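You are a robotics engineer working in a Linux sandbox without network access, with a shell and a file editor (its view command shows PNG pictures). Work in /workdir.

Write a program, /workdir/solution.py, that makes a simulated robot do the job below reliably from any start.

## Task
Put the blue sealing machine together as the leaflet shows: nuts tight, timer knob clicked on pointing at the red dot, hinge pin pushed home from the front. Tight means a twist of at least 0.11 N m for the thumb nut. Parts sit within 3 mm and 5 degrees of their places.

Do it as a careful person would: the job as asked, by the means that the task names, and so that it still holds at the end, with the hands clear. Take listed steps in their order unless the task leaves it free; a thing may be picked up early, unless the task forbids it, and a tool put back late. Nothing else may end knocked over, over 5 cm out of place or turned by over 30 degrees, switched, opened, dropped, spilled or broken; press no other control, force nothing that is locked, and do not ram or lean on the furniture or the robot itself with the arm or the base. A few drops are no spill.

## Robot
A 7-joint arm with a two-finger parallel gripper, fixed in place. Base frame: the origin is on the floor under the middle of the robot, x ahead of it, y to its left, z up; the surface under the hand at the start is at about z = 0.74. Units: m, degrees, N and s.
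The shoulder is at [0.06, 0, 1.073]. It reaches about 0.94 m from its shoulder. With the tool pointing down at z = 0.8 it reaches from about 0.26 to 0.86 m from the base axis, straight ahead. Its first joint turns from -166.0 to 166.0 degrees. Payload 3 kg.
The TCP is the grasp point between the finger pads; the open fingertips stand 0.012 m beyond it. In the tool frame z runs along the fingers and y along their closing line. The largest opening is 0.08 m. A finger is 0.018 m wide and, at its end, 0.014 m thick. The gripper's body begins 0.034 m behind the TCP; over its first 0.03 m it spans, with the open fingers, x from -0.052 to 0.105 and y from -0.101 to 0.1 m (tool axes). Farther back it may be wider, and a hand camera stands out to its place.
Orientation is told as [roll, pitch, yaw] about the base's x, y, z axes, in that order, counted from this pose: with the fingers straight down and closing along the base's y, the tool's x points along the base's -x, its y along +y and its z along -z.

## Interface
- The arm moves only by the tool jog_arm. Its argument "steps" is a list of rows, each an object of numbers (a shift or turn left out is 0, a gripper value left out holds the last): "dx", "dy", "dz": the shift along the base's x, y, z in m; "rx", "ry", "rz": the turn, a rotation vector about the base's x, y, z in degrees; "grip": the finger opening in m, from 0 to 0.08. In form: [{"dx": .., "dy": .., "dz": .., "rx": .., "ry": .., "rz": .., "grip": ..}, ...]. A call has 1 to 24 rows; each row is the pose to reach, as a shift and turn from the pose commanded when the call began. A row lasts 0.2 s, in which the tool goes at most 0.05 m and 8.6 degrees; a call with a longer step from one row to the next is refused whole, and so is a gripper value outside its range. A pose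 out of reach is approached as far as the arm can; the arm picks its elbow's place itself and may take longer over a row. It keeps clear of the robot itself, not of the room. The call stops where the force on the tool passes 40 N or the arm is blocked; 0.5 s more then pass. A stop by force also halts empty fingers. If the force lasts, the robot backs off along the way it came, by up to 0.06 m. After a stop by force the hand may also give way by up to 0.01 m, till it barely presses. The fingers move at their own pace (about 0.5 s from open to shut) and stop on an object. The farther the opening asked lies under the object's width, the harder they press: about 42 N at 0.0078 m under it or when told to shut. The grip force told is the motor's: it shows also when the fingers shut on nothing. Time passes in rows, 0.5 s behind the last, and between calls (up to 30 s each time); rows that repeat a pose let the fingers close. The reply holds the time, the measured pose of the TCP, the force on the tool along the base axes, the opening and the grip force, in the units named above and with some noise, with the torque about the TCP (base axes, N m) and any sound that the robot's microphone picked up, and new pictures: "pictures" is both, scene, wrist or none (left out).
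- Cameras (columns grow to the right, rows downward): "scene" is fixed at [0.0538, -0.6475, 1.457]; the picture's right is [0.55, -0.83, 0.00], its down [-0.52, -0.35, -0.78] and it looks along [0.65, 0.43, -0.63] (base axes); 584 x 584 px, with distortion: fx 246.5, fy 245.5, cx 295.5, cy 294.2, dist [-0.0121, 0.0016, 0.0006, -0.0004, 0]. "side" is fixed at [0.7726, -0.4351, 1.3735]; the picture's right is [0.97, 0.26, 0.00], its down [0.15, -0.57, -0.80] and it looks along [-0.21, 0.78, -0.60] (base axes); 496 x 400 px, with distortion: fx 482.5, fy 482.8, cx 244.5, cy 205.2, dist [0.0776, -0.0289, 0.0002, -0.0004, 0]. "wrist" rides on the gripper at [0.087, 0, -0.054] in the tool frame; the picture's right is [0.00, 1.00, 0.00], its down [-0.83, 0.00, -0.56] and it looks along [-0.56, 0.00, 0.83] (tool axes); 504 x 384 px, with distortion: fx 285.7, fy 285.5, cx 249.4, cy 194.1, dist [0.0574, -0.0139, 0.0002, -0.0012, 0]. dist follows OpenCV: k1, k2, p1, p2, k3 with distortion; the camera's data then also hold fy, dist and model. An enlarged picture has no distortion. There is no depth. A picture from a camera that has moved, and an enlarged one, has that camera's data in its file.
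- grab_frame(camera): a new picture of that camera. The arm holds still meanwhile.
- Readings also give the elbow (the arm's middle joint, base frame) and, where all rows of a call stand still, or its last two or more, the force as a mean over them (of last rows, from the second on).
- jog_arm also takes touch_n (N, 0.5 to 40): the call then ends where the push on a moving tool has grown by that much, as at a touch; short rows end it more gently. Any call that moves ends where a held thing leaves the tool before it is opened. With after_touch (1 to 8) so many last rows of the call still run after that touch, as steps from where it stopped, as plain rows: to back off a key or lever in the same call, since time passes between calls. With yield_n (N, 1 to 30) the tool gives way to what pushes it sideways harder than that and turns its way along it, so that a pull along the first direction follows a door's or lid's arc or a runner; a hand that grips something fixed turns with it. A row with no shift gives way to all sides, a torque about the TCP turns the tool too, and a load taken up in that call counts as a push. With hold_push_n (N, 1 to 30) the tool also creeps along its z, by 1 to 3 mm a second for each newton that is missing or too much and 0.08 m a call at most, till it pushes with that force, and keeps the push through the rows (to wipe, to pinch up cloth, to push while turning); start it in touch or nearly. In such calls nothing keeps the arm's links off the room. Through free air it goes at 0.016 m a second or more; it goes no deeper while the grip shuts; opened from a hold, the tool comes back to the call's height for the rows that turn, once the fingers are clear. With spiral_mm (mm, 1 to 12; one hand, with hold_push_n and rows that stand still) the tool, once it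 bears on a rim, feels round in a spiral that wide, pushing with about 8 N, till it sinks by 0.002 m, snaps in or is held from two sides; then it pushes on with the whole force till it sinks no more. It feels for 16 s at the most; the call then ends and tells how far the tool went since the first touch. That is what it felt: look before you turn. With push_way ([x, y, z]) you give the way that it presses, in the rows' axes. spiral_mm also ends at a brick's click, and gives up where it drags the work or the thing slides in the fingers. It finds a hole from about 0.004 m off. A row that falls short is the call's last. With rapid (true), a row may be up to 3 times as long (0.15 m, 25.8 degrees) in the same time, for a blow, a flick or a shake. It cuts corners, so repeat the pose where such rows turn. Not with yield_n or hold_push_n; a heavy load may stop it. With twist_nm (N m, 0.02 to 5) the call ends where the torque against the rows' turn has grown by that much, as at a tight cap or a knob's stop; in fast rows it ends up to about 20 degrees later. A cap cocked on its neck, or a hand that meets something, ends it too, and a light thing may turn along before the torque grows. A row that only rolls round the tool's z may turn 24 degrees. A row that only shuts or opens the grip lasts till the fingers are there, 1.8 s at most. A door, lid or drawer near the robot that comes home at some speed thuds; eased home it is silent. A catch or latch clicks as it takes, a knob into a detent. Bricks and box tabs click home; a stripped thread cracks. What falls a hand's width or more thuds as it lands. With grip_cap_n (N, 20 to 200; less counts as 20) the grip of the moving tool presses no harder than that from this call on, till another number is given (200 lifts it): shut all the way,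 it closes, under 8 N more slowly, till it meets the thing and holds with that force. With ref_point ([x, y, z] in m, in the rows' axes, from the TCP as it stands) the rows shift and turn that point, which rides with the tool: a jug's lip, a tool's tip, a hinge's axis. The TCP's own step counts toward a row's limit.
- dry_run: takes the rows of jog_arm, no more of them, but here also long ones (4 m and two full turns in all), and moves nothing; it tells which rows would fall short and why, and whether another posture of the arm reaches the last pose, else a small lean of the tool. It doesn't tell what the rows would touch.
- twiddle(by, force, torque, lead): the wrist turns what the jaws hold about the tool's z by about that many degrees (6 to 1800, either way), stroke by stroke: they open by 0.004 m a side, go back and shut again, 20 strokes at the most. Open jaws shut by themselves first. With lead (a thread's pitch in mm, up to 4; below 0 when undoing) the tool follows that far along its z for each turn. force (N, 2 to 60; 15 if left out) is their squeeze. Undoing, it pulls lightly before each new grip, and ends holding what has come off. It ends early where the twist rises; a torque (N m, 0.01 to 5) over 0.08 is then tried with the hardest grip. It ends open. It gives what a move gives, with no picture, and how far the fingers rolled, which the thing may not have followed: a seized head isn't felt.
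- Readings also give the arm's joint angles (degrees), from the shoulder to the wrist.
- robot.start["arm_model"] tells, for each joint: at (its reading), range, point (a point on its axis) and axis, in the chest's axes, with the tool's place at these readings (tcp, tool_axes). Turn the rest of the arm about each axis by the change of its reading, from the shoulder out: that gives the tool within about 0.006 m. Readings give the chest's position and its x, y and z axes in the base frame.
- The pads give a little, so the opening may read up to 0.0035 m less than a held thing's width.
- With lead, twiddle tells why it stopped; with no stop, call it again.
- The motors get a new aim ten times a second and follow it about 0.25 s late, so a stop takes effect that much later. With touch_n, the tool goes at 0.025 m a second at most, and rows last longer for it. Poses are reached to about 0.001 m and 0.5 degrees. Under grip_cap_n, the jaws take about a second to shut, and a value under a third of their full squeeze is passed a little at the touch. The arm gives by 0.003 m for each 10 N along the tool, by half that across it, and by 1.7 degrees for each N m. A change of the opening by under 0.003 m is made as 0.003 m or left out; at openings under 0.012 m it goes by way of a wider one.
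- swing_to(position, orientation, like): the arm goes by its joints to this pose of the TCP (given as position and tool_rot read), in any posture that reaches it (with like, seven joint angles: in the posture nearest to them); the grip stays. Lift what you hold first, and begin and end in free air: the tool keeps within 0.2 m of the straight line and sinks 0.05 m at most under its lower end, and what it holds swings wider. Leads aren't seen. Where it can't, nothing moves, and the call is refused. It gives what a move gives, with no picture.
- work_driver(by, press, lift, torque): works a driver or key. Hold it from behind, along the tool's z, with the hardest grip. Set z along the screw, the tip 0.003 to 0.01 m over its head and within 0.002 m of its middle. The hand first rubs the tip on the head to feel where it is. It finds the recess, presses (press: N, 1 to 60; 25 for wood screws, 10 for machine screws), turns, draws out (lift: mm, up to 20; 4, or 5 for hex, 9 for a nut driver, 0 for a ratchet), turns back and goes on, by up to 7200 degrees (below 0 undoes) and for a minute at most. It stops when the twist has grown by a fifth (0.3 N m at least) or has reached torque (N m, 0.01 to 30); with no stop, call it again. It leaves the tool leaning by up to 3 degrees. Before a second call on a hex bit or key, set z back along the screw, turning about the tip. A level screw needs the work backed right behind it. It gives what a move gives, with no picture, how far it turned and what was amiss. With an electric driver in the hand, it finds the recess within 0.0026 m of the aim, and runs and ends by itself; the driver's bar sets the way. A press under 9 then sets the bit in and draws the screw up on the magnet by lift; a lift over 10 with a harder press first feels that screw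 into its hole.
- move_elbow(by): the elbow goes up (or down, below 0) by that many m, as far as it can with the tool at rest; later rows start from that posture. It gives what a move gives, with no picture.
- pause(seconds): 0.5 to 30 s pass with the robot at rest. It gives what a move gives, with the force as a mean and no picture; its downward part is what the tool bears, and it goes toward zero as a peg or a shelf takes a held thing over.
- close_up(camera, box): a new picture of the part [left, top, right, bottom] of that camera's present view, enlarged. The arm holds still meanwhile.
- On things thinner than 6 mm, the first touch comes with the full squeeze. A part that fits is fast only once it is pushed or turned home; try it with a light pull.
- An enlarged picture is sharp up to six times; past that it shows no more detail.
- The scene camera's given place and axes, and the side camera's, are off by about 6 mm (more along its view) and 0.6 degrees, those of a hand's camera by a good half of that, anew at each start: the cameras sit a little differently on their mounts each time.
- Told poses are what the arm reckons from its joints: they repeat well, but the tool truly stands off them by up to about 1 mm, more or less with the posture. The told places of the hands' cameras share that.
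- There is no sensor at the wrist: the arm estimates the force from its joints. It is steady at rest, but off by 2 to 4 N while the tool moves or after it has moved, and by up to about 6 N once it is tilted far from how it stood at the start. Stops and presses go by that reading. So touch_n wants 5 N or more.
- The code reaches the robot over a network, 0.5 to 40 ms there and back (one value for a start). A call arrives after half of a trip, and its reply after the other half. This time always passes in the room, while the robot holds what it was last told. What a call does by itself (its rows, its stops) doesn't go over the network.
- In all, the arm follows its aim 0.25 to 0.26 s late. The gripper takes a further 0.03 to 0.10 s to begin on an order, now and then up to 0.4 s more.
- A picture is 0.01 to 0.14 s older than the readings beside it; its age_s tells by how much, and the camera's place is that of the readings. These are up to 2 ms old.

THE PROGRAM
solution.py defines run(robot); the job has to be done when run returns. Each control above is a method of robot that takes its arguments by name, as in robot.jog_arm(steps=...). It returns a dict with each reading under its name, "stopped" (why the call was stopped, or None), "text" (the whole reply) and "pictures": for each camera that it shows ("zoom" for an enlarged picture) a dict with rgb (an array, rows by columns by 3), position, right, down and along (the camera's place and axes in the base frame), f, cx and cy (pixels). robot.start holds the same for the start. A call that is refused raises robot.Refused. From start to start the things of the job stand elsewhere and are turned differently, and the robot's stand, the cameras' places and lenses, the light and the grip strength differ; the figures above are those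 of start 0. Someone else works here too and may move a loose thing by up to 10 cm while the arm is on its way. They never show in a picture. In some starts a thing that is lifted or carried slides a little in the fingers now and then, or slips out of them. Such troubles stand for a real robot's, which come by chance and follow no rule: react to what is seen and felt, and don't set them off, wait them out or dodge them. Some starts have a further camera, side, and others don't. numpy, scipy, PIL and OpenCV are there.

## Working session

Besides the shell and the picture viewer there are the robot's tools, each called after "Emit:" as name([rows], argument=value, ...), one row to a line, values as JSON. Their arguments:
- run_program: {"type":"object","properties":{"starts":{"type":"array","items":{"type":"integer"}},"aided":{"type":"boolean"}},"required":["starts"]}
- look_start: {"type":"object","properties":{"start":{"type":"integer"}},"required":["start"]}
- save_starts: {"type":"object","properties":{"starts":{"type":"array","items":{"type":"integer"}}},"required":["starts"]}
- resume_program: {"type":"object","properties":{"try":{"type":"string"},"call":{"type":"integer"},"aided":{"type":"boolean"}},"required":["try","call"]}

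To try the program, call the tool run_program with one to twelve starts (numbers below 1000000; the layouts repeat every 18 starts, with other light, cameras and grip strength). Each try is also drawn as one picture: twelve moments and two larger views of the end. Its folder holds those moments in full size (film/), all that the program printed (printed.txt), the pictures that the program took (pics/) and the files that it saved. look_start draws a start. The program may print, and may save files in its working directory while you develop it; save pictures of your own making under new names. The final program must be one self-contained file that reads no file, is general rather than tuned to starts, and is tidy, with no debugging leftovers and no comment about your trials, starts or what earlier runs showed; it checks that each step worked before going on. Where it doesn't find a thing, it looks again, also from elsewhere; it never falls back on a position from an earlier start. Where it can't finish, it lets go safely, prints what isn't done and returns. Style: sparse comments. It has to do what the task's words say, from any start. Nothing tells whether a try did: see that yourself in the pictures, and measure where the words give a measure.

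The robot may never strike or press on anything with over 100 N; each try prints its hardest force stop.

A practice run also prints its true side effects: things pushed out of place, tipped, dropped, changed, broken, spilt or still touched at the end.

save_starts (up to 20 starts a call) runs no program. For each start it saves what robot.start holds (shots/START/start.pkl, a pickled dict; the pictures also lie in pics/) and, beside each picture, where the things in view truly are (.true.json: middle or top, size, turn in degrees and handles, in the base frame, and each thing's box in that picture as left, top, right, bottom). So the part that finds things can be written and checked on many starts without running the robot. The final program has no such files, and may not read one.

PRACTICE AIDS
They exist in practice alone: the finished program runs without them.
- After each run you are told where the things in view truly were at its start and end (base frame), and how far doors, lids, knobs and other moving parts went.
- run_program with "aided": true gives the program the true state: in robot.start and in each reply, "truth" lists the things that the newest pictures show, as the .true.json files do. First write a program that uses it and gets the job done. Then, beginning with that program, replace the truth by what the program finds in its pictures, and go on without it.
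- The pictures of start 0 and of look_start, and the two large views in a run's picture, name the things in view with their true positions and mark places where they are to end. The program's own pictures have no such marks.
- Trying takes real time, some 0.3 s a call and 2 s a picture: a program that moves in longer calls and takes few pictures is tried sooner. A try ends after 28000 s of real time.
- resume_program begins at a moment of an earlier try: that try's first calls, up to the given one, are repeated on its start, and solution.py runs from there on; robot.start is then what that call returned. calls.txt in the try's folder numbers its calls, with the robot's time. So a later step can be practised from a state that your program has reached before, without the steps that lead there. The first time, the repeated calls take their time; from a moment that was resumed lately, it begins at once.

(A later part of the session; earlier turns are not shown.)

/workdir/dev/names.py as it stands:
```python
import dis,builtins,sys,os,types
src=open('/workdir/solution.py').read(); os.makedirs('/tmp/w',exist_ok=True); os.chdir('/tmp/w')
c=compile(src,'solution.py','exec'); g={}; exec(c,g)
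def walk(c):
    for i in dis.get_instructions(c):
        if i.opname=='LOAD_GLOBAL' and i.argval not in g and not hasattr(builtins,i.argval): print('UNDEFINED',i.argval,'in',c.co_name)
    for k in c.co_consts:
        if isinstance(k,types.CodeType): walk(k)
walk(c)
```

```bash
cd /workdir; cat src/e_arm.py src/f_bench.py
```

```text
# ---------------------------------------------------------------- the arm

class Trouble(Exception):
    """A step did not go as planned; the caller looks again and retries."""


class Missing(Trouble):
    """A part can't be found anywhere."""


class Arm:
    """Moves the hand frame: origin between the pads, z up the fingers, camera on the -x side."""

    LENS = (-86.6, 0.0, 54.2)

    def __init__(self, robot):
        self.robot = robot
        self.camera, self.pads = Camera(), np.zeros(3)
        self.heard, self.bias = "", np.zeros(3)
        self.take(robot.start)
        lens = View(robot.start["pictures"]["wrist"], self.camera).told
        self.bias = lens[:3, 3] - apply(self.told, self.LENS)
        self.take(robot.start)
        self.from_lens = inv(lens) @ self.told
        self.resync()
        model = robot.start["arm_model"]
        joints = np.array(model["point"]) * 1000
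        self.shoulder = joints[1] + np.array(robot.start["chest position"]) * 1000
        self.stretch = np.linalg.norm(joints[3] - joints[1]) + np.linalg.norm(joints[4] - joints[3])
        to_wrist = joints[4] - np.array(model["tcp"]) * 1000
        self.wrist_up = abs(to_wrist @ model["axis"][6])
        self.wrist_aside = np.linalg.norm(np.cross(to_wrist, model["axis"][6]))

    def take(self, reply):
        roll, pitch, yaw = reply["tool_rot"]
        self.told = pose(*np.array(reply["position"]) * 1000 + self.bias, yaw, pitch, roll)
        self.opening = reply["grip_width"] * 1000
        self.force = np.array(reply["wrist_force"], float)
        self.heard += reply["text"] + "\n"
        self.reply = reply
        return reply

    def snapped(self):
        return bool(re.search(r"heard:.*(snap|click)", self.heard))

    def resync(self, aim=None):
        self.aim, self.averaged = self.told.copy() if aim is None else aim, 1

    @property
    def hand(self):
        return self.told @ pose(*self.pads)

    @property
    def goal(self):
        return self.aim @ pose(*self.pads)

    def bearing(self, point):
        return heading(point[:2] - self.shoulder[:2])

    def twist(self, T):
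        """The hand's yaw from its bearing, unwrapped over the range of the last joint."""
        return wrap(yaw_of(T) - self.bearing(T[:3, 3]) - 45) + 45

    def slack(self, T):
        """How much farther the arm could stretch at this pose."""
        back = apply(inv(T), self.shoulder) - [0, 0, self.wrist_up]
        return self.stretch - np.hypot(np.hypot(*back[:2]) - self.wrist_aside, back[2])

    def between(self, A, B, speed, rate=6.0):
        bearings = self.bearing(A[:3, 3]), self.bearing(B[:3, 3])
        yaw = self.twist(B) - self.twist(A) + wrap(bearings[1] - bearings[0])
        leans = [turn_between(pose(yaw=yaw_of(T)), T) for T in (A, B)]
        turn = np.hypot(yaw, np.linalg.norm(leans[1] - leans[0]))
        rows = max(1, int(np.ceil(max(gap(A, B)[0] / (0.2 * speed), turn / rate))))
        path = []
        for s in np.arange(1, rows + 1) / rows:
            s -= 0.04 * np.sin(2 * np.pi * s)
            T = nudge([0, 0, 0, *(leans[0] + s * (leans[1] - leans[0]))]) @ pose(yaw=yaw_of(A) + s * yaw)
            T[:3, 3] = A[:3, 3] + s * (B[:3, 3] - A[:3, 3])
            path.append(T @ pose(*-self.pads))
        return path

    def path(self, targets, speed, rate=6.0):
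        return [T for A, B in zip([self.goal, *targets], targets) for T in self.between(A, B, speed, rate)]

    def row(self, T):
        values = np.r_[(T[:3, 3] - self.aim[:3, 3]) / 1000, turn_between(self.aim, T)]
        return dict(zip(("dx", "dy", "dz", "rx", "ry", "rz"), map(float, values)))

    def jog(self, rows, **options):
        try:
            return self.take(self.robot.jog_arm(steps=rows, **options))["stopped"]
        except self.robot.Refused as refusal:
            raise Trouble(str(refusal)) from refusal

    def move(self, *targets, speed=150.0, grip=None, touch=None, free=True, dwell=0, spin=False):
        """Goes through the targets at `speed` mm/s, setting the grip past the first of several.

        True if a touch of `touch` N ended the move.
        """
        path = self.path(targets, speed, 20.1 if spin else 6.0)
        path += path[-1:] * dwell
        grip_from = len(self.path(targets[:1], speed)) if len(targets) > 1 else 0
        options = {"touch_n": touch} if touch else {"rapid": True} if spin else {}
        while path:
            leg, path = path[:24], path[24:]
            rows = [self.row(T) for T in leg]
            if grip is not None and 0 <= grip_from < len(rows):
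                rows[grip_from]["grip"] = min(grip / 1000, 0.08)
            grip_from -= len(rows)
            stopped = self.jog(rows, **options)
            if stopped and touch and "as was asked" in stopped:
                places = np.array([T[:3, 3] for T in [self.aim] + leg])
                line = np.linspace(places[:-1], places[1:], 30).reshape(-1, 3)
                nearest = np.linalg.norm(line - self.told[:3, 3], axis=1).argmin()
                self.aim = leg[nearest % len(leg)].copy()
                self.aim[:3, 3] = line[nearest]
                self.averaged = min(self.averaged, 3)
                return True
            if stopped:
                self.resync()
                raise Trouble(stopped)
            self.aim = leg[-1]
        if free:
            # The commanded pose is never told: keep the record of it on the mean of the readings.
            self.averaged = 1 if gap(self.aim, self.told)[0] > 2.5 else min(self.averaged + 1, 8)
            shift = (self.told[:3, 3] - self.aim[:3, 3]) / self.averaged
            self.aim = displaced(self.aim, [*shift, *turn_between(self.aim, self.told) / self.averaged])
        return False

    def settle(self, target):
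        """Goes to a nearby pose and trims what friction leaves of the error."""
        self.move(target, speed=25, dwell=1)
        for _ in range(2):
            error = target[:3, 3] - self.hand[:3, 3]
            if np.linalg.norm(error) > 0.45:
                self.move(pose(*0.7 * error) @ self.goal, free=False, dwell=1)

    def sweep(self, poses, shut, opening):
        self.grip(shut)
        self.move(*poses, spin=True, free=False)
        self.grip(opening)

    def grip(self, opening):
        if self.jog([{"grip": float(np.clip(opening / 1000, 0, 0.08))}]):
            self.resync()

    def look(self):
        picture = self.robot.grab_frame(camera="wrist")["pictures"]["wrist"]
        return View(picture, self.camera, self.from_lens @ pose(*self.pads), self.opening)

    def zoom(self, view, point, size):
        """An enlarged picture, `size` mm wide, round a point of the present view."""
        frame = np.array([view.width, view.height])
        half = view.focal[0] * size / 2 / max(apply(inv(view.pose), point)[2], 20)
        half = np.clip(half / view.width, 1 / 12, 0.45) * frame
        middle = np.clip(view.project(point), half, frame - half)
        box = [int(round(v)) for v in np.r_[middle - half, middle + half]]
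        picture = self.robot.close_up(camera="wrist", box=box)["pictures"]["zoom"]
        return View(picture, self.camera, self.from_lens @ pose(*self.pads), self.opening)


# ---------------------------------------------------------------- the work place

class Bench:
    """Keeps track of where things are, and takes the hand safely among them."""

    CARRY = 135.0
    CLUTTER = 32.0

    def __init__(self, robot):
        self.arm = Arm(robot)
        self.table = TABLE
        self.things, self.base = [], None
        self.held, self.in_hand = None, None
        self.cells = np.dstack(np.meshgrid(*[np.arange(-1100, 1100, 5.0)] * 2))
        self.bare = np.zeros(self.cells.shape[:2], np.uint8)

    def all_of(self, kind):
        return [thing for thing in self.things if thing.kind is kind]

    def bodies(self, *but):
        held = [] if self.held in (None, *but) else [(self.held.kind.shape, self.arm.hand @ self.in_hand)]
        return held + [thing.body for thing in self.things if thing not in (self.held, *but)]

    def note_bare_table(self, view):
        warm, yellow, light = np.moveaxis(hues(view.rgb) - np.float32(view.camera.wood), 2, 0)
        rough = cv2.morphologyEx(light, cv2.MORPH_GRADIENT, np.ones((3, 3))) > 0.3
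        wood = (np.abs(cv2.blur(warm, (3, 3))) + np.abs(cv2.blur(yellow, (3, 3))) < 0.17) & ~rough & view.clear
        points = np.dstack([self.cells, np.full(self.bare.shape, self.table)])
        pixels = view.project(points)
        bare = pick_pixels(wood, pixels) & view.inside(pixels) & (np.linalg.norm(points - view.pose[:3, 3], axis=2) < 700)
        self.bare |= cv2.erode(cv2.medianBlur(np.uint8(bare), 3), np.ones((5, 5)))

    def is_bare(self, points):
        return pick_pixels(self.bare, (points[..., :2] - self.cells[0, 0]) / 5) > 0

    def room(self, T, cloud, but=()):
        """The least clearance of a cloud of points, carried at T, from the table and all on it."""
        points, need = apply(T, cloud[:, :3]), cloud[:, 3]
        floor = self.table + self.CLUTTER * ((need > 3) & ~self.is_bare(points))
        least = (points[:, 2] - floor - need).min()
        for thing in self.things:
            near = np.linalg.norm(points - thing.middle, axis=1) < 0.7 * thing.kind.size + 30
            if thing in (self.held, *but) or not near.any():
                continue
            local = apply(inv(thing.pose), points[near])
            for normals, offsets in thing.kind.shape.solids:
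                upper = normals @ thing.pose[2, :3] > -0.3
                least = min(least, ((local @ normals[upper].T - offsets[upper]).max(1) - need[near]).min())
        return least

    def within_reach(self, T, slack=8):
        return self.arm.slack(T) > slack and -100 < self.arm.twist(T) < 190 and self.radius(T) > 260

    def radius(self, T):
        return float(np.linalg.norm(T[:2, 3] - self.arm.shoulder[:2]))

    def drawn_in(self, T, by):
        return pose(*(by * unit(self.arm.shoulder[:2] - T[:2, 3]))) @ T

    def cloud(self):
        cloud = hand_skin(round(self.arm.opening))
        if self.held is None:
            return cloud
        points = apply(self.in_hand, self.held.kind.shape.points[::3])
        return np.vstack([cloud, np.c_[points, np.full(len(points), 3.0)]])

    def aloft(self, T):
        """The pose above T, drawn in if need be, in which the hand clears everything but the leaflet."""
        lowest = apply(T, self.cloud()[:, :3])[:, 2].min()
        T = raised(T, max(0.0, self.table + self.CARRY - 15 - lowest))
        while self.arm.slack(T) < 6:
            T = self.drawn_in(T, 2)
        return T

    def travel(self, T, grip=None):
        """Rises, goes over to T round the leaflet and comes down to it."""
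        arm, cloud = self.arm, self.cloud()
        up, over = self.aloft(arm.goal), self.aloft(T)
        for inward in (0, 50, 100, 170, 250):
            way = [up] + [self.drawn_in(P, min(inward, self.radius(P) - 330)) for P in (up, over) if inward] + [over]
            poses = [P for A, B in zip(way, way[1:]) for P in arm.between(A, B, 100)]
            if min(self.room(P, cloud) for P in poses) > min(3, self.room(up, cloud), self.room(over, cloud)) - 2:
                break
        way = [B for A, B in zip(way, way[1:] + [T]) if max(gap(A, B)) > 0.01]
        arm.move(up, *way or [T], speed=170, grip=grip, dwell=1)

    # ------------------------------------------------------------ looking

    def lookout(self, bearing, pitch=10, radius=540):
        T = pose(*self.arm.shoulder[:2], self.table + 340, bearing) @ pose(radius, pitch=pitch)
        self.travel(T, grip=None if self.held else 80)
        return self.arm.look()

    def viewpoint(self, point, height, yaw):
        """A free pose near the one that shows a point from this height, the camera facing along yaw."""
        T = pose(point[0], point[1], point[2] + height, yaw) @ pose(87 - 0.5 * (height + 54))
        T[2, 3] = max(T[2, 3], self.table + self.CARRY)
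        while self.radius(T) > 300 and (self.arm.slack(T) < 15 or self.room(T, hand_skin(80)) < 5):
            T = self.drawn_in(T, 8)
        return T

    def sighted(self, views, kind, levels, least, radius=420):
        things = []
        for view in views:
            eye = view.pose
            ahead = eye[:3, 3] + eye[:3, 2] * min((self.table - eye[2, 3]) / eye[2, 2], 560)
            others = self.bodies(*self.all_of(kind))
            things += detect(view, kind, [raised(kind.lies[0], self.table + level) for level in levels], ahead, radius, others, 7)
        return [thing for thing in distinct(things) if thing.merit > least]

    def blue_bearing(self):
        view = View(self.arm.robot.start["pictures"]["scene"], Camera())
        points = np.c_[self.cells.reshape(-1, 2), np.full(self.bare.size, self.table + 40)]
        points = points[(np.abs(np.hypot(*points[:, :2].T) - 650) < 300) & (points[:, 0] > 0)]
        points = points[tint(view, "blue", points) > 0.8]
        return float(np.median([self.arm.bearing(p) for p in points])) if len(points) > 30 else 0.0

    def find_base(self):
        first = self.blue_bearing()
        for turn in (0, 15, -15, 40, -40, 65, -65):
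            view = self.lookout(np.clip(first + turn, -100, 100))
            self.arm.camera.wood = wood_of([view])
            found = self.sighted([view], BASE, [0], 0.36)
            if found:
                return found[0]
        raise Trouble("the base is nowhere to be seen")

    def calibrate(self, distant):
        """Learns how the camera sits on the hand from the base, seen from several sides, and the fingers."""
        arm, base, camera, views = self.arm, self.base, self.arm.camera, []
        for twist, height in ((170, 150), (85, 110), (-80, 150), (0, 100)):
            self.travel(self.viewpoint(base.middle, height, arm.bearing(base.middle) + twist))
            views.append(arm.look())
        fits = [(view, *locate([view], BASE, base.pose, [6, 6, 4, 0.6, 0.6, 0.8])) for view in views + distant]
        marks = [(view, *view.edges_of(BASE.shape, T)[:2]) for view, T, share in fits if share > 0.6]
        if len(marks) < 3:
            raise Trouble("the base can't be measured")
        views += [arm.zoom(views[-1], apply(arm.hand, [-9, side * (arm.opening / 2 + 7), 0]), 45) for side in (-1, 1)]
        of_fingers, edges = [copy(view) for view in views], finger_edges(arm.opening)
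        for view in of_fingers:
            view.fingers = []
        first = pose(*base.pose[:2, 3], self.table + BED, yaw_of(base.pose))
        sigma = np.array([4, 4, 7, 0.5, 0.5, 0.5, 10, 10, 1.5, 0.08, 0.08, 2, 0.7, 0.7, 0.7])

        def sights(x, fingers=True):
            camera.mount, base.pose = x[:6], first @ nudge(x[6:12])
            return ([(view, *base.body, ()) for view, _, _ in marks]
                    + [(view, edges, view.hand @ pose(*x[12:]), ()) for view in of_fingers if fingers])

        def misses(x):
            sights(x, False)
            return np.concatenate([x / sigma] + [(view.project(apply(base.pose, local)) - pixels).ravel() / 4
                                                 for view, local, pixels in marks])

        x, share, _ = adjust(sights, sigma, (2.2, 2.0, 1.5, 1.0, 0.6, 0.5), least_squares(misses, 0 * sigma).x)
        sights(x)
        camera.doubt, arm.pads, self.table = 1.5, arm.pads + x[12:], base.pose[2, 3] - BED
        note('calib',camera.mount,arm.pads,share,[round(f[2],2) for f in fits],base.pose)

    def survey(self):
        self.things = []
        self.base = self.find_base()
        self.things.append(self.base)
        bearing = self.arm.bearing(self.base.middle)
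        for turn in (0, 20, -20):
            ahead = self.lookout(bearing + turn, -28, 470)
            self.things += self.sighted([ahead], LEAFLET, [0], 0.3, 330)[:1]
            if self.all_of(LEAFLET):
                break
        views = [self.lookout(bearing + turn) for turn in (-25, 0, 25)]
        self.arm.camera.wood = wood_of(views)
        self.calibrate(views)
        for leaflet in self.all_of(LEAFLET):
            leaflet.pose = locate([ahead], LEAFLET, leaflet.pose, [8, 8, 2, 0.1, 0.1, 1.5], self.bodies(leaflet))[0]
        for view in views:
            self.note_bare_table(view)
        for kind, level, number in ((LEVER, 0, 1), (HOLDER, 0, 1), (PLATE, RAILS, 2), (BAR, RAILS, 1),
                                    (COVER, RAILS, 1), (WIRE, RAILS, 1), (NUT, 0, 4), (KNOB, 0, 1)):
            self.things += self.sighted(views, kind, [level], 0.35)[:number]
```

```bash
cd /workdir; cat src/g_handle.py
```

```text
# ---------------------------------------------------------------- keeping sight of things

class Watcher(Bench):
    """Keeps the record of things true to what the camera shows."""

    def __init__(self, robot):
        super().__init__(robot)
        self.last_seen = {}

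    def loose(self, kind):
        return [thing for thing in self.all_of(kind) if not thing.fitted]

    def lose(self, thing, near):
        self.things.remove(thing)
        self.held, self.last_seen[thing.kind] = None, near

    def views_of(self, *points, size=50):
        view = self.arm.look()
        return [view] + [self.arm.zoom(view, point, size) for point in points if view.inside(view.project(point))]

    def refit_base(self, views, doubt=1.5):
        base = self.base
        pivot = pose(*self.arm.hand[:2, 3], base.pose[2, 3], yaw_of(base.pose))
        T, share = locate(views, BASE, base.pose, [doubt, doubt, 1, 0.15, 0.15, doubt / 3], self.bodies(base), pivot)
        if share > 0.45:
            self.move_base(T)
        return share > 0.45

    def move_base(self, T):
        change = T @ inv(self.base.pose)
        for thing in self.things:
            if thing.fitted or thing is self.base:
                thing.pose = change @ thing.pose

    def recover_base(self):
        for height, twist in ((150, 0), (230, 40), (230, -40), (180, 100)):
            self.travel(self.viewpoint(self.base.middle, height, self.arm.bearing(self.base.middle) + twist))
            view = self.arm.look()
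            if self.refit_base([view], 5):
                return
            found = detect(view, BASE, [pose(z=self.table + BED)], self.base.middle, 160)
            if found and found[0].merit > 0.3:
                return self.move_base(found[0].pose)
        raise Trouble("the base is nowhere to be seen")

    def close_view(self, thing, view):
        return self.arm.zoom(view, thing.middle, 70 + thing.kind.size) if thing.kind.size < 80 else view

    def look_at(self, thing, yaw):
        self.travel(self.viewpoint(thing.middle, 110 + max(0.0, thing.kind.size - 170) * 0.6, yaw), grip=80)
        view = self.arm.look()
        self.note_bare_table(view)
        return self.close_view(thing, view)

    def confirm(self, thing, yaw):
        """Checks from above that a thing still lies as noted. Returns the view that shows it."""
        kind = thing.kind
        if apply(inv(self.viewpoint(thing.middle, 110, yaw)), thing.middle)[0] < -25:
            yaw = self.arm.bearing(thing.middle)
        view = self.look_at(thing, yaw)
        found = detect(view, kind, [pose(z=thing.pose[2, 3]) @ rotation_of(thing.pose)], thing.middle, 22, self.bodies(thing), 2)
        note('confirm',kind.name,thing.pose,*[x for f in found[:1] for x in (f.pose,f.merit)]); shot('cf '+kind.name,[view],[f.body for f in found[:1]])
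        if found and found[0].merit > 0.45 and tilt_of(thing.pose) < 3:
            thing.pose = found[0].pose
        elif self.merit_of([view], thing, [1, 1, 0.5, 0.3, 0.3, 0.5]) < 0.35 or not thing.studied:
            self.lose(thing, thing.middle)
            return None
        return view

    def merit_of(self, views, thing, sigma):
        others = self.bodies(thing)
        thing.pose, share = locate(views, thing.kind, thing.pose, sigma, others)
        thing.merit = share * np.sqrt(np.mean([colour_merit(view, thing.kind, thing.pose, others) for view in views]))
        return thing.merit

    def study(self, thing):
        """Looks at a stray thing from two sides to learn how it lies. Returns it, if it is truly there."""
        kind, bearing, views, guesses = thing.kind, self.arm.bearing(thing.middle), [], []
        level = apply(thing.pose, kind.shape.points)[:, 2].min()
        level = self.table if level < self.table + 7 or kind in (LEVER, HOLDER) else level
        for twist in (-35, 55):
            views.append(self.look_at(thing, bearing + twist))
            guesses += [guess for lie in kind.lies
                        for guess in detect(views[-1], kind, [raised(lie, level)], thing.middle, 28, self.bodies(), 3)[:1]]
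            thing = max(guesses, key=lambda guess: guess.merit, default=None)
            if thing is None or thing.merit < 0.15:
                return None
        for guess in guesses:
            lean = (8, 2) if kind.size > 80 else (1.5, 1.5)
            self.merit_of(views, guess, [2, 2, 3, *lean, 4 if kind.size < 80 else 0.7])
        thing = max(guesses, key=lambda guess: guess.merit)
        note('study',kind.name,thing.pose,[round(float(g.merit),2) for g in guesses])
        thing.pose, thing.studied = squared(kind, thing.pose), True
        return thing if thing.merit > 0.45 else None

    def outlooks(self, near):
        """Views of ever more of the table, beginning round a point."""
        arm, base = self.arm, self.base
        places = [(near, 170, 0), (near, 270, 0), (near, 200, 100), (near, 200, 175), (near, 200, -80)]
        places = [] if near is None else places
        places += [(apply(base.pose, [x, 0, -BED]) + 70 * unit(base.middle - arm.shoulder), 210, twist)
                   for x, twist in ((90, 175), (90, 90), (-110, 175), (-110, -80))]
        for point, height, twist in places:
            self.travel(self.viewpoint([*point[:2], self.table], height, arm.bearing(point) + twist), grip=80)
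            yield arm.look()
        for (pitch, radius), turn in product(((10, 620), (20, 420)), (-45, -20, 5, 30, 50)):
            yield self.lookout(arm.bearing(base.middle) + turn, pitch, radius)

    def search(self, kind, near):
        """Finds a thing of this kind that isn't where it was, or hasn't been seen yet."""
        levels = [self.table + level for level in ((0,) if kind is HOLDER else (0, RAILS, BED + 2))]
        lies = [raised(lie, level) for level in levels for lie in kind.lies]
        refuted = []
        for view in self.outlooks(near):
            eye = view.pose
            ahead = eye[:3, 3] + eye[:3, 2] * (self.table - eye[2, 3]) / eye[2, 2]
            found = [thing for lie in lies
                     for thing in detect(view, kind, [lie], ahead, eye[2, 3] - self.table, self.bodies(), 4)
                     if thing.merit > (0.38 if kind.size < 80 else 0.25) and self.plausible(thing, refuted)]
            for candidate in distinct(found)[:2]:
                note('candidate',kind.name,candidate.pose,candidate.merit)
                thing = self.study(candidate)
                if thing and self.plausible(thing):
                    return self.things.append(thing)
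                refuted.append(candidate)

    def plausible(self, thing, refuted=()):
        x, y, z = apply(inv(self.base.pose), thing.middle)
        on_base = -172 < x < 132 and abs(y) < 44
        known = self.all_of(thing.kind) + list(refuted)
        return (on_base == (z > -5) and np.hypot(x, y) < 650
                and all(np.linalg.norm(thing.middle - other.middle) > 12 for other in known))

    def choose(self, kind):
        if kind in self.last_seen or not self.loose(kind):
            self.search(kind, self.last_seen.pop(kind, None))
        if not self.loose(kind):
            raise Missing(f"no {kind.name} is to be seen")
        return min(self.loose(kind), key=lambda thing: (not thing.studied, self.radius(thing.pose)))


# ---------------------------------------------------------------- taking and setting down

LEANS = ([(0, 0)] + [(sign * pitch, 0) for pitch in (6, 12, 17, 22, 27) for sign in (-1, 1)]
         + list(product((-27, -22, -15, 0, 15, 22, 27), (-14, -7, 7, 14))))
STEEPEST = (-24, 43)  # how far the hand can pitch with its fingertips at the table


def toppled(thing):
    return tilt_of(thing.pose) > 30


def cheapest(options):
    return min(options, key=lambda option: option[0], default=(np.inf, None))


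class Handler(Watcher):
    """Takes parts in a hold that suits their seat, and watches them in the fingers."""

    def holds(self, thing):
        """Hand poses in the part's frame, with their costs."""
        kind, grip = thing.kind, GRIPS[thing.kind]
        for (cost, x, yaw), (pitch, roll) in product(grip.holds, LEANS):
            if kind.size > 80:
                corner = 9.6 * abs(np.sin(np.radians(pitch))) * (1.0 if kind is COVER else 0.4)
                depth = grip.depth + corner - grip.width / 2 * abs(np.tan(np.radians(roll)))
                yield cost + abs(pitch) / 2 + (MAKESHIFT + abs(roll) if roll else 0), pose(x, 0, depth, yaw, pitch, roll) @ pose(z=TIP)
                continue
            if not roll:
                yield cost + abs(pitch) / 2, pose(x, 0, grip.depth + 6, yaw, pitch) @ pose(z=TIP - 6)
            if not kind.fold:
                yield MAKESHIFT + abs(pitch) / 2 + abs(roll), pose(x, 0, 16.5, yaw + 5, pitch, 0.75 * roll) @ pose(z=TIP - 6)

    def righting_holds(self, thing):
        """Holds on a toppled nut or knob: the farther the hand can then pitch it upright, the better."""
        top = heading(thing.pose[:3, 2])
        ways = [(top, 1), (top + 180, 0)] if tilt_of(thing.pose) < 150 else product(range(0, 360, 20), (0, 1))
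        for (yaw, end), pitch in product(ways, (*STEEPEST, -12, 0, 15, 30)):
            hand = pose(*thing.middle, yaw, pitch) @ pose(z=TIP - 6)
            yield MAKESHIFT + 70 - abs(STEEPEST[end] - pitch), inv(thing.pose) @ hand

    def unhindered(self, thing, hold, limit=5.0):
        """The hold, raised until the fingertips clear what the part lies on."""
        width, T = GRIPS[thing.kind].width, thing.pose @ hold
        tips = skin(-9.6, 9.6, width / 2, width / 2 + 19, -TIP, 2 - TIP, 4, 0)
        overlap = -self.room(T, np.vstack([tips, tips * [1, -1, 1, 1]]), [thing]) - 0.1
        return inv(thing.pose) @ raised(T, np.clip(overlap, 0, limit))

    def awkwardness(self, T):
        return abs(self.arm.twist(T) - 30) / 60 + max(0.0, 25 - self.arm.slack(T)) / 6 if self.within_reach(T) else np.inf

    def tightness(self, T, thing):
        """A cost for the lack of room round the hand, infinite where it doesn't fit."""
        cloud, but = hand_skin(round(GRIPS[thing.kind].width + 9)), [] if thing.kind is HOLDER else [thing]
        body = cloud[:, 3] > 3
        room = self.room(T, cloud[body], but)
        if room < -3 or self.room(raised(T, 0.8), cloud[~body], but) < 0:
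            return np.inf
        return max(0.0, 8 - room) / 3 + 6 * max(0.0, -room)

    def effort(self, thing, place, hold):
        """The cost of holding a part at a place, and for the pin also at the other end of its travel."""
        total = 0.0
        for back in (0, PIN_TRAVEL) if thing.kind in (PIN, HOLDER) else (0,):
            T = place @ pose(-back) @ hold
            total += self.awkwardness(T)
            total += self.tightness(T, thing) if total < np.inf else 0
        return total

    def best_seat(self, thing, hold, seats):
        places = [(self.base.pose @ raised(seat, GRIPS[thing.kind].drop), seat) for seat in seats]
        bounds = [self.awkwardness(place @ hold) + tilt_of(seat) for place, seat in places]
        best = np.inf, None
        for k in np.argsort(bounds):
            if bounds[k] < best[0]:
                place, seat = places[k]
                best = cheapest([best, (self.effort(thing, place, hold) + tilt_of(seat), seat)])
        return best

    def plan(self, thing, seats=()):
        """The best hold for taking a part to one of its seats or, without seats, for lifting it at all."""
        holds = self.holds(thing) if not toppled(thing) else self.righting_holds(thing) if thing.kind in (NUT, KNOB) else []
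        options = [(cost + self.awkwardness(thing.pose @ hold), cost, hold) for cost, hold in holds if cost < MAKESHIFT or not seats]
        best = 45 if seats else np.inf, None
        for bound, cost, hold in sorted(options, key=lambda option: option[0]):
            if bound < best[0]:
                hold = self.unhindered(thing, hold)
                cost += self.effort(thing, thing.pose, hold)
                cost += self.best_seat(thing, hold, seats)[0] if seats and cost < best[0] else 0
                best = cheapest([best, (cost, hold)])
        return best[1]

    def take(self, thing, hold, view):
        arm, kind, width = self.arm, thing.kind, GRIPS[thing.kind].width
        self.travel(raised(thing.pose @ hold, 38), grip=width + 9)
        views = self.views_of(apply(thing.pose @ hold, [0, 0, -8]), size=60) + [view]
        sigma = [1.5, 1.5, 1.2, 0.5, 0.5, 1.0 if kind.fold or toppled(thing) else 0.01]
        T, share = locate(views, kind, thing.pose, sigma, self.bodies(thing))
        if share < 0.35:
            self.lose(thing, thing.middle)
            raise Trouble(f"the {kind.name} doesn't show as it should")
        T = T if kind.fold else untwisted(T, thing.pose) if toppled(thing) else T
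        thing.pose = T
        target = T @ self.unhindered(thing, hold)
        arm.move(raised(target, 20), speed=100)
        if arm.move(target, speed=20, touch=7, free=False):
            if gap(arm.hand, target)[0] > 5:
                raise Trouble(f"the fingers met something beside the {kind.name}")
            arm.move(raised(arm.goal, 0.3), free=False)
        arm.grip(0)
        note('take',kind.name,'hold',hold,'err',inv(target)@arm.hand,arm.opening,arm.reply['finger_force'],'slack',arm.slack(target))
        if abs(arm.opening + 1.2 - width) > 2.8:
            raise Trouble(f"the fingers didn't close on the {kind.name}")
        self.held, self.in_hand = thing, inv(arm.hand) @ thing.pose
        self.in_hand[1, 3] -= apply(self.in_hand, kind.middle)[1]
        if kind is HOLDER:
            self.held, thing.kind = Thing(PIN, thing.pose), EMPTY_HOLDER
            self.things.append(self.held)
            arm.move(pose(*-PIN_TRAVEL * thing.pose[:3, 0]) @ arm.goal, speed=30, free=False)
            note('drawn',arm.force)

    def still_held(self):
        return self.held is not None and self.arm.opening > 0.4 * GRIPS[self.held.kind].width

    def refit_held(self, views):
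        """Measures how the part sits in the fingers. Returns how far it has slid."""
        thing, hand = self.held, views[0].hand
        if not self.still_held():
            raise Trouble(f"the {thing.kind.name} has left the fingers")
        spin, fits = 0.5 if thing.kind.fold else 0.01, []
        for sigma in ([0.8, 0.4, 0.6, 1, 1, spin], [4, 0.6, 3, 3, 7, 2 * spin], [9, 1, 5, 5, 16, 4 * spin]):
            fits.append(locate(views, thing.kind, hand @ self.in_hand, sigma, self.bodies(thing), hand @ pose(z=-6)))
            if fits[-1][1] > 0.7:
                break
        T, share = max(fits, key=lambda fit: fit[1] + 0.08 * (fit is fits[0]))
        if share < 0.3:
            raise Trouble(f"the {thing.kind.name} can't be made out in the fingers")
        before, self.in_hand = self.in_hand, inv(hand) @ T
        return np.linalg.norm(apply(before - self.in_hand, thing.kind.shape.points), axis=1).max()

    def release(self, rise=45):
        thing = self.held
        thing.pose, self.held = self.arm.hand @ self.in_hand, None
        self.arm.grip(self.arm.opening + 8)
        if rise:
            self.arm.move(raised(self.arm.goal, rise), speed=90, dwell=1)
        return thing

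    def free_places(self, kind):
        """Level poses on bare table within easy reach, the nearest first."""
        cells = self.cells[::5, ::5].reshape(-1, 2)
        radius = np.linalg.norm(cells - self.arm.shoulder[:2], axis=1)
        cells = cells[(radius > 400) & (radius < 700) & self.is_bare(cells)]
        half = max(kind.size / 2 + 8, 38)
        patch = skin(-half, half, -38, 38, 3, 3, 8, 0)[::2]
        for cell in sorted(cells, key=lambda c: np.linalg.norm(c - self.arm.hand[:2, 3])):
            for turn in (0, 180, 45, -135, -45, 135, 90, -90):
                T = pose(*cell, self.table, self.arm.bearing(cell) + turn)
                if self.is_bare(apply(T, patch[:, :3])).all() and self.room(T, patch) > 2:
                    yield T

    def putting_poses(self, seats):
        """Hand poses that set the held part on bare table as near upright as can be, each with
        whether it could then be taken as is wanted."""
        thing, kind, hold = self.held, self.held.kind, inv(self.in_hand)
        pitch = min(range(STEEPEST[0], STEEPEST[1] + 1), key=lambda pitch: tilt_of(pose(pitch=pitch) @ self.in_hand))
        lean = pose(pitch=pitch) @ rotation_of(self.in_hand)
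        if kind.fold or tilt_of(lean) < 8:
            lean = kind.lies[0]
        else:
            lean = raised(lean, 0.4 - apply(lean, kind.shape.points)[:, 2].min())
        for place in islice(self.free_places(kind), 600):
            thing.pose = place @ pose(*-apply(lean, kind.middle)[:2]) @ lean
            target = thing.pose @ self.unhindered(thing, hold, 14)
            if self.within_reach(target, 25) and self.tightness(target, thing) < np.inf:
                yield target, tilt_of(lean) > 8 or self.plan(thing, seats) is not None

    def set_down(self, seats=()):
        arm, thing, chosen = self.arm, self.held, None
        for target, handy in islice(self.putting_poses(seats), 40):
            chosen = target if handy or chosen is None else chosen
            if handy:
                break
        if chosen is None:
            raise Trouble(f"there is no room to set the {thing.kind.name} down")
        note('set down',chosen,chosen@self.in_hand)
        self.travel(raised(chosen, 18))
        arm.move(chosen, speed=15, touch=6, free=False)
        self.release()
        if tilt_of(thing.pose) > 8:
            self.lose(thing, thing.middle)
        else:
            thing.pose, thing.studied = pose(*thing.pose[:2, 3], self.table, yaw_of(thing.pose)) @ thing.kind.lies[0], True

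    def fetch(self, kind, seats):
        """Ends with a part of this kind in the fingers, and returns the seat that suits the hold."""
        for _ in range(9):
            if self.held:
                cost, seat = self.best_seat(self.held, inv(self.in_hand), seats)
                if cost < np.inf and tilt_of(self.in_hand) < 32:
                    return seat
                self.set_down(seats)
            thing = self.choose(HOLDER if kind is PIN and not self.all_of(EMPTY_HOLDER) else kind)
            hold = self.plan(thing, seats)
            view = self.confirm(thing, self.arm.bearing(thing.middle) if hold is None else yaw_of(thing.pose @ hold))
            if view is None:
                continue
            direct = self.plan(thing, seats)
            hold = self.plan(thing) if direct is None else direct
            if hold is None:
                self.lose(thing, thing.middle)
                raise Trouble(f"the {kind.name} can't be taken as it lies")
            self.take(thing, hold, view)
            if direct is None:
                self.set_down(seats)
        raise Trouble(f"no hold on the {kind.name} suits its seat")
```

```bash
cd /workdir; cat src/h_job.py; cat dev/mk.sh dev/wrap.py; cat /tmp/x.py
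```

```text
# ---------------------------------------------------------------- the assembly

NUT_SEAT, NUT_TRAVEL, LEAD = 4.3, 5.0, 0.8


class Job(Handler):
    def __init__(self, robot):
        super().__init__(robot)

        def either_way(y, z):
            return [pose(0, y, z, yaw, 0, roll) for yaw in (0, 180) for roll in (0, -4, 4, -8, 8)]

        self.steps = [(BAR, self.lay, either_way(0, 0)), (WIRE, self.lay, either_way(0, 5)), (COVER, self.lay, either_way(0, 0))]
        self.steps += [(PLATE, self.lay, either_way(y, 1.1)) for y in (25.5, -25.5)]
        self.steps += [(NUT, self.screw_on, [pose(x, y, NUT_SEAT, yaw) for yaw in range(0, 360, 15)]) for x, y in STUDS]
        self.steps += [(KNOB, self.click_on, [pose(111, -29, 0.5)]), (LEVER, self.lay, [pose(-145, 0, 28)]),
                       (PIN, self.push_in, [pose(-145, -20.6, 28, 90)])]
        self.begun = None  # a part that is on the machine but not yet fast

    def assemble(self):
        if self.base is None:
            self.survey()
        while self.steps:
            kind, fit, seats = self.steps[0]
            for attempt in range(8):
                try:
                    note('STEP',len(self.steps),kind.name); checkpoint(self)
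                    if attempt:
                        self.regroup(seats, regrip=attempt % 2 == 0)
                    fit(kind, seats)
                    break
                except Trouble as trouble:
                    note('TROUBLE',trouble)
                    if attempt == 7 or isinstance(trouble, Missing):
                        raise
            self.steps.pop(0)
            self.begun = None

    def regroup(self, seats, regrip):
        if self.held and not self.still_held():
            self.lose(self.held, self.arm.hand[:3, 3])
        if not self.held:
            self.arm.grip(self.arm.opening + 8)
        elif regrip:
            self.set_down(seats)

    def withdraw(self):
        self.regroup((), regrip=True)
        self.travel(self.drawn_in(raised(self.aloft(self.arm.goal), 60), 60), grip=80)

    def hand_for(self, seat):
        return self.base.pose @ seat @ inv(self.in_hand)

    def held_at(self, seat):
        return inv(self.base.pose @ seat) @ self.arm.hand @ self.in_hand

    def line_up(self, seat, mark):
        """Brings the held part to a pose on the base, watching both. mark is a point of the base to enlarge."""
        arm = self.arm
        aside = 55 * np.sign(apply(inv(self.base.pose), arm.shoulder)[1]) if self.held.kind is LEVER else 0
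        self.travel(self.hand_for(pose(0, aside, 45) @ seat))
        above = self.views_of(apply(self.base.pose, mark))
        self.refit_held(above[:1])
        if not self.refit_base(above, 3):
            self.recover_base()
            self.travel(self.hand_for(raised(seat, 45)))
            above = []
        for lift in (4, 0, 0):
            target = self.hand_for(raised(seat, lift))
            if not self.within_reach(target, 2) or self.tightness(target, self.held) == np.inf:
                raise Trouble(f"the {self.held.kind.name} has slid too far in the fingers")
            arm.move(target, speed=70, dwell=1)
            views = self.views_of(apply(self.base.pose, mark), apply(arm.hand, [-8, 0, -8]))
            slid = self.refit_held(views)
            self.refit_base(views + above)
            if slid < 2:
                break
        arm.settle(self.hand_for(seat))
        note('lined',self.held_at(seat),'slack',arm.slack(arm.hand))

    def misplacement(self, thing, seat, views):
        """Measures a part that has been let go. Returns how far it is from its seat, in mm and degrees."""
        kind = thing.kind
        thing.pose = self.base.pose @ seat
        self.refit_base(views)
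        lean, place = 60 / (kind.size + 30), self.base.pose @ seat
        sigma = [1.5, 1.0, 1.5, 0.01 if kind is PIN else 1.0, lean, 2 * lean if kind.fold else 0.01]
        thing.pose, share = locate(views, kind, place, sigma, self.bodies(thing))
        note('INSPECT',kind.name,inv(place)@thing.pose,share)
        if share < 0.3:
            return np.inf, np.inf
        return np.linalg.norm(thing.middle - apply(place, kind.middle)), gap(thing.pose, place)[1]

    def inspect(self, thing, seat):
        """Books a part as fitted if it is seen to sit in its place."""
        middle = apply(self.base.pose @ seat, thing.kind.middle)
        for twist in (None, 0, 70):
            if twist is not None:
                self.travel(self.viewpoint(middle, 60 + thing.kind.size / 4, self.arm.bearing(middle) + twist), grip=80)
            off, turned = self.misplacement(thing, seat, self.views_of(middle, size=40 + thing.kind.size))
            if off < 2.2 and turned < 3.5:
                thing.fitted = True
                return True
        return False

    def lay(self, kind, seats):
        arm, seat = self.arm, self.fetch(kind, seats)
        end = np.sign(apply(seat @ inv(self.in_hand), [-90, 0, 0])[0])
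        mark = {PLATE: (55 * end, seat[1, 3], 15), COVER: (80 * end, 0, 12)}.get(kind, (95 * end, 0, 14))
        self.line_up(raised(seat, {COVER: 10, LEVER: 34}.get(kind, 17 - seat[2, 3])), mark)
        cloud, top = hand_skin(round(arm.opening + 8)), GRIPS[kind].drop
        drops = np.arange(0.2 + tilt_of(seat) / 4, top, 0.3)
        drop = next((z for z in drops if self.room(self.hand_for(raised(seat, z)), cloud) > 0.2), top)
        arm.move(self.hand_for(raised(seat, drop)), speed=10, touch=6, free=False)
        self.refit_held(self.views_of())
        at = self.held_at(seat)
        note('lay',drop,at,arm.force,arm.reply['stopped'])
        if at[2, 3] > drop + 2 or tilt_of(at) > 3:
            raise Trouble(f"the {kind.name} doesn't go down")
        thing = self.release(70)
        if not self.inspect(thing, pose(*seat[:3, 3], yaw_of(seat))):
            self.lose(thing, thing.middle)
            raise Trouble(f"the {kind.name} doesn't sit in its place")

    # ------------------------------------------------------------ thumb nuts

    def start_nut(self, seats):
        arm, seat = self.arm, self.fetch(NUT, seats)
        self.line_up(raised(seat, 17 - NUT_SEAT), (*seat[:2, 3], 14))
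        arm.move(self.hand_for(raised(seat, 2)), speed=7, touch=6, free=False)
        self.refit_held(self.views_of(apply(arm.hand, [0, 0, -10])))
        note('nut on',self.held_at(seat),arm.force)
        if self.held_at(seat)[2, 3] > NUT_TRAVEL + 2.5:
            raise Trouble("the thumb nut doesn't go on its stud")
        self.begun = self.release(rise=0)
        self.begun.fitted = True

    def nut_height(self, nut, seat):
        views = self.views_of(nut.middle)
        self.refit_base(views)
        T, _ = locate(views, NUT, nut.pose, [0.15, 0.15, 2, 0.2, 0.2, 0.01], self.bodies(nut))
        height = (inv(self.base.pose @ seat) @ T)[2, 3]
        nut.pose = self.base.pose @ raised(seat, height)
        return height

    def stroke(self, nut, seat):
        """Hand poses 10 degrees apart that turn a nut clockwise, leaning only where room or reach is short."""
        longest, centre = [], apply(self.base.pose @ seat, [0, 0, 12.5])
        for lean in (0, -7, 7, -13, 13, -18, 18, -23, 23):
            run = []
            for twist in range(180, -91, -10):
                T = pose(z=abs(lean) / 6) @ pose(*centre, self.arm.bearing(centre) + twist, lean) @ pose(z=TIP - 6)
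                run = run + [T] if self.within_reach(T, 6) and self.tightness(T, nut) < 4 else []
                longest = max(longest, run, key=len)
            if len(longest) > 8:
                break
        if len(longest) < 5:
            raise Trouble("there is no room to turn the thumb nut")
        return longest[max(0, len(longest) - 18):][:17]

    def screw_on(self, kind, seats):
        if self.begun:
            self.travel(raised(self.stroke(self.begun, seats[0])[0], 25), grip=26)
            self.refit_base(self.views_of(), 3)
        else:
            self.start_nut(seats)
        arm, nut, seat = self.arm, self.begun, seats[0]
        for count in range(12):
            height, stroke = self.nut_height(nut, seat), self.stroke(nut, seat)
            note('nut height',height,len(stroke),stroke[0])
            if height < -2.2:
                self.lose(nut, nut.middle)
                self.begun = None
                raise Trouble(f"the {kind.name} has not taken the thread")
            if count == 0 and min(gap(arm.hand, T)[1] for T in stroke) > 7:
                self.travel(raised(stroke[0], 22), grip=26)
                arm.move(stroke[0], speed=40)
            if height < 0.9 and self.tighten(stroke):
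                break
            for _ in range(round(np.clip(36 * (height - 0.2) / LEAD, 16, 80) / (len(stroke) - 1))):
                arm.move(*self.way_back(stroke), spin=True)
                arm.sweep(stroke[::-2][::-1], 13, 26)
        else:
            raise Trouble(f"the {kind.name} doesn't come tight")
        arm.move(raised(arm.goal, 30), speed=90, dwell=1)
        if not self.inspect(nut, seat):
            raise Trouble(f"the {kind.name} doesn't sit in its place")

    def way_back(self, stroke):
        nearest = np.argmin([gap(self.arm.hand, T)[1] for T in stroke])
        return stroke[:max(nearest, 1):2][::-1]

    def tighten(self, stroke):
        """Turns with the hardest grip. A tight nut stays behind, and its corners force the fingers apart."""
        arm, forced = self.arm, 0
        arm.move(*self.way_back(stroke), spin=True)
        arm.grip(0)
        narrowest = arm.opening
        log=[]
        for T in stroke[1:]:
            arm.move(T, free=False)
            log.append((round(arm.opening,1),arm.reply['torque'][2]))
            narrowest = min(narrowest, arm.opening)
            forced += arm.opening > narrowest + 0.55
            if forced == 2:
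                break
        note('tighten',log,arm.reply['finger_force'],'crack' in arm.heard)
        arm.grip(26)
        return forced > 0

    # ------------------------------------------------------------ push fits

    def press_home(self, way, limit):
        """Pushes on by small steps until something snaps in, or the force reaches a limit."""
        arm, before = self.arm, self.arm.force
        for _ in range(24):
            note('press',arm.hand,arm.force)
            if arm.snapped() or (before - arm.force) @ way > limit:
                break
            arm.move(pose(*0.8 * way) @ arm.goal, free=False)
        return arm.snapped()

    def click_on(self, kind, seats):
        arm = self.arm
        if not self.begun:
            seat = self.fetch(kind, seats)
            seat = seat @ pose(yaw=KNOB_TEST)
            self.line_up(raised(seat, 11.5), (111, -29, 10))
            arm.heard = ""
            arm.move(self.hand_for(raised(seat, 1.5)), speed=7, touch=6, free=False)
            self.refit_held(self.views_of(arm.hand[:3, 3], size=40))
            at = self.held_at(seat)
            note('knob at',at)
            if at[2, 3] < 4:
                arm.move(self.hand_for(raised(seat, 0.5)), speed=7, free=False)
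            if at[2, 3] >= 4 or not self.press_home(-self.base.pose[:3, 2], 30):
                raise Trouble(f"the {kind.name} doesn't click on")
            self.begun = self.release(40)
            self.begun.fitted = True
        if not self.inspect(self.begun, seats[0]):
            self.set_pointer(self.begun, seats[0])
            raise Trouble(f"the {kind.name} doesn't point at the red dot")

    def set_pointer(self, knob, seat):
        arm, place = self.arm, self.base.pose @ seat
        error = np.clip(yaw_of(inv(place) @ knob.pose), -15, 15)
        start = place @ pose(yaw=error) @ inv(self.in_hand)
        self.travel(raised(start, 22), grip=28)
        arm.move(start, speed=20, touch=7, free=False)
        arm.grip(14)
        arm.move(self.hand_for(seat), free=False, dwell=1)
        note('set pointer',error,arm.reply['torque'])
        arm.grip(28)
        arm.move(raised(arm.goal, 40), speed=90, dwell=1)

    def push_in(self, kind, seats):
        arm = self.arm
        seat = self.fetch(kind, seats)
        self.line_up(seat @ pose(1 - PIN_TRAVEL), seat[:3, 3])
        arm.heard = ""
        arm.move(self.hand_for(seat), speed=10, touch=6, free=False)
        for k in range(10):
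            note('pin',self.held_at(seat),arm.force,arm.snapped(),arm.reply['stopped'])
            v=self.views_of(); self.refit_base(v); self.refit_held(v)
            if arm.snapped(): break
            arm.move(pose(*1.0 * (self.base.pose @ seat)[:3, 0]) @ arm.goal, speed=7, free=False)
        self.inspect(self.release(50), seat)


def run(robot):
    job = Job(robot)
    try:
        job.assemble()
    except Trouble as trouble:
        print(f"Gave up: {trouble}. Not fitted: {', '.join(kind.name for kind, _, _ in job.steps)}.")
    try:
        job.withdraw()
    except Trouble as trouble:
        print(f"Could not withdraw: {trouble}.")
#!/bin/bash
cd /workdir; cat src/*.py $1 dev/wrap.py > solution.py; python dev/names.py

# ======== dev wrapper
import time, pickle, traceback, os
np.set_printoptions(precision=2, suppress=True, linewidth=200)
_LOG = open('log.txt', 'w'); _N = [0, 0.0]; _FITS = []; _T0 = time.time(); _TRUTH = {}
def _fmt(a):
    if isinstance(a, np.ndarray) and a.shape == (4, 4):
        return '<%.1f %.1f %.1f|r%.1f p%.1f y%.1f>' % (*a[:3, 3], *Rotation.from_matrix(a[:3, :3]).as_euler('xyz', degrees=True))
    return '%.2f' % a if isinstance(a, (float, np.floating)) else str(a)
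def note(*a):
    print(f'[{_N[0]} t{_N[1]:.0f}]', *map(_fmt, a), file=_LOG, flush=True)
class _Robot:
    def __init__(s, r): s._r = r; s.start = r.start; s.Refused = r.Refused; s._f = open('replies.txt', 'w'); s._p = open('replies.pkl', 'wb'); pickle.dump(r.start, s._p)
    def __getattr__(s, n):
        def call(**k):
            _N[0] += 1; r = getattr(s._r, n)(**k); _N[1] = r.get('t', _N[1])
            pickle.dump((n, k, {**r, 'pictures': {c: {a: b for a, b in p.items() if a != 'rgb'} for c, p in r.get('pictures', {}).items()}}), s._p); s._p.flush()
            if n not in ('close_up', 'grab_frame'):
                print(_N[0], n, {a: b for a, b in k.items() if a != 'steps'}, len(k.get('steps', [])), ' | '.join(l for l in r['text'].split('\n') if not l.startswith(('chest', 'elbow'))), file=s._f, flush=True)
            return r
        return call
def shot(name, views, items):
    ims = []
    for v in views:
        im = (255 * (v.rgb[:, :, ::-1] / 255.) ** 0.7).astype(np.uint8).copy()
        for it in items:
            for p in v.edges_of(*it)[1]: im[int(round(p[1])), int(round(p[0]))] = (0, 255, 0); im[int(round(p[1])), int(round(p[0])) + 1] = (0, 255, 0)
        cv2.putText(im, f'{_N[0]} {name}', (4, 14), 0, .5, (255, 255, 255)); ims.append(cv2.resize(im, (504, 384)))
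    cv2.imwrite(f'v{_N[0]:04d}_{name.split()[0]}.jpg', np.hstack(ims), [1, 88])
_locate = locate
def locate(views, kind, T, sigma, others=(), pivot=None):
    import sys
    R, share = _locate(views, kind, T, sigma, others, pivot)
    who = sys._getframe(1).f_code.co_name
    if who not in ('detect', '<listcomp>', 'calibrate'):
        note('  ', who, kind.name.split()[-1], R, 'moved', inv(T) @ R, share)
        shot(f'{kind.name.split()[-1]} {share:.2f}', views, [(kind.shape, R, others)])
    return R, share
class _P(pickle.Pickler):
    def persistent_id(s, o):
        if isinstance(o, Kind): return 'K' + o.name
        if isinstance(o, _Robot): return 'R'
        if isinstance(o, type) and globals().get(o.__name__) is o and o.__name__ in ('Job', 'Arm', 'Thing', 'Camera'): return 'C' + o.__name__
def checkpoint(job):
    import gzip
    steps = job.steps; job.steps = len(steps)
    with gzip.open(f'ck{_N[0]:04d}.gz', 'wb') as f: _P(f).dump(job)
    job.steps = steps
def restore(data, robot):
    import gzip, io
    class U(pickle.Unpickler):
        def persistent_load(s, i):
            return robot if i == 'R' else globals()[i[1:]] if i[0] == 'C' else next(k for k in globals().values() if isinstance(k, Kind) and k.name == i[1:])
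    old = U(io.BytesIO(gzip.decompress(data))).load()
    init = Arm.__init__; Arm.__init__ = lambda s, r: None; job = Job(robot); Arm.__init__ = init
    steps = job.steps[-old.steps:]; job.__dict__.update(old.__dict__); job.steps = steps
    return job
_run = run
def run(robot):
    try: _run(_Robot(robot))
    except Exception: note(traceback.format_exc()); print(traceback.format_exc()[-600:])
    note('end', time.time() - _T0, time.process_time())
KNOB_TEST=0
_J=Job.__init__
def _i(s,r):
    global KNOB_TEST
    _J(s,r); s.steps=s.steps[2:3]+s.steps[-3:]
    if any(t['name']=='timer knob' and abs(t['centre'][0]-.727)<.005 for t in r.start.get('truth',[])): KNOB_TEST=7
Job.__init__=_i
```

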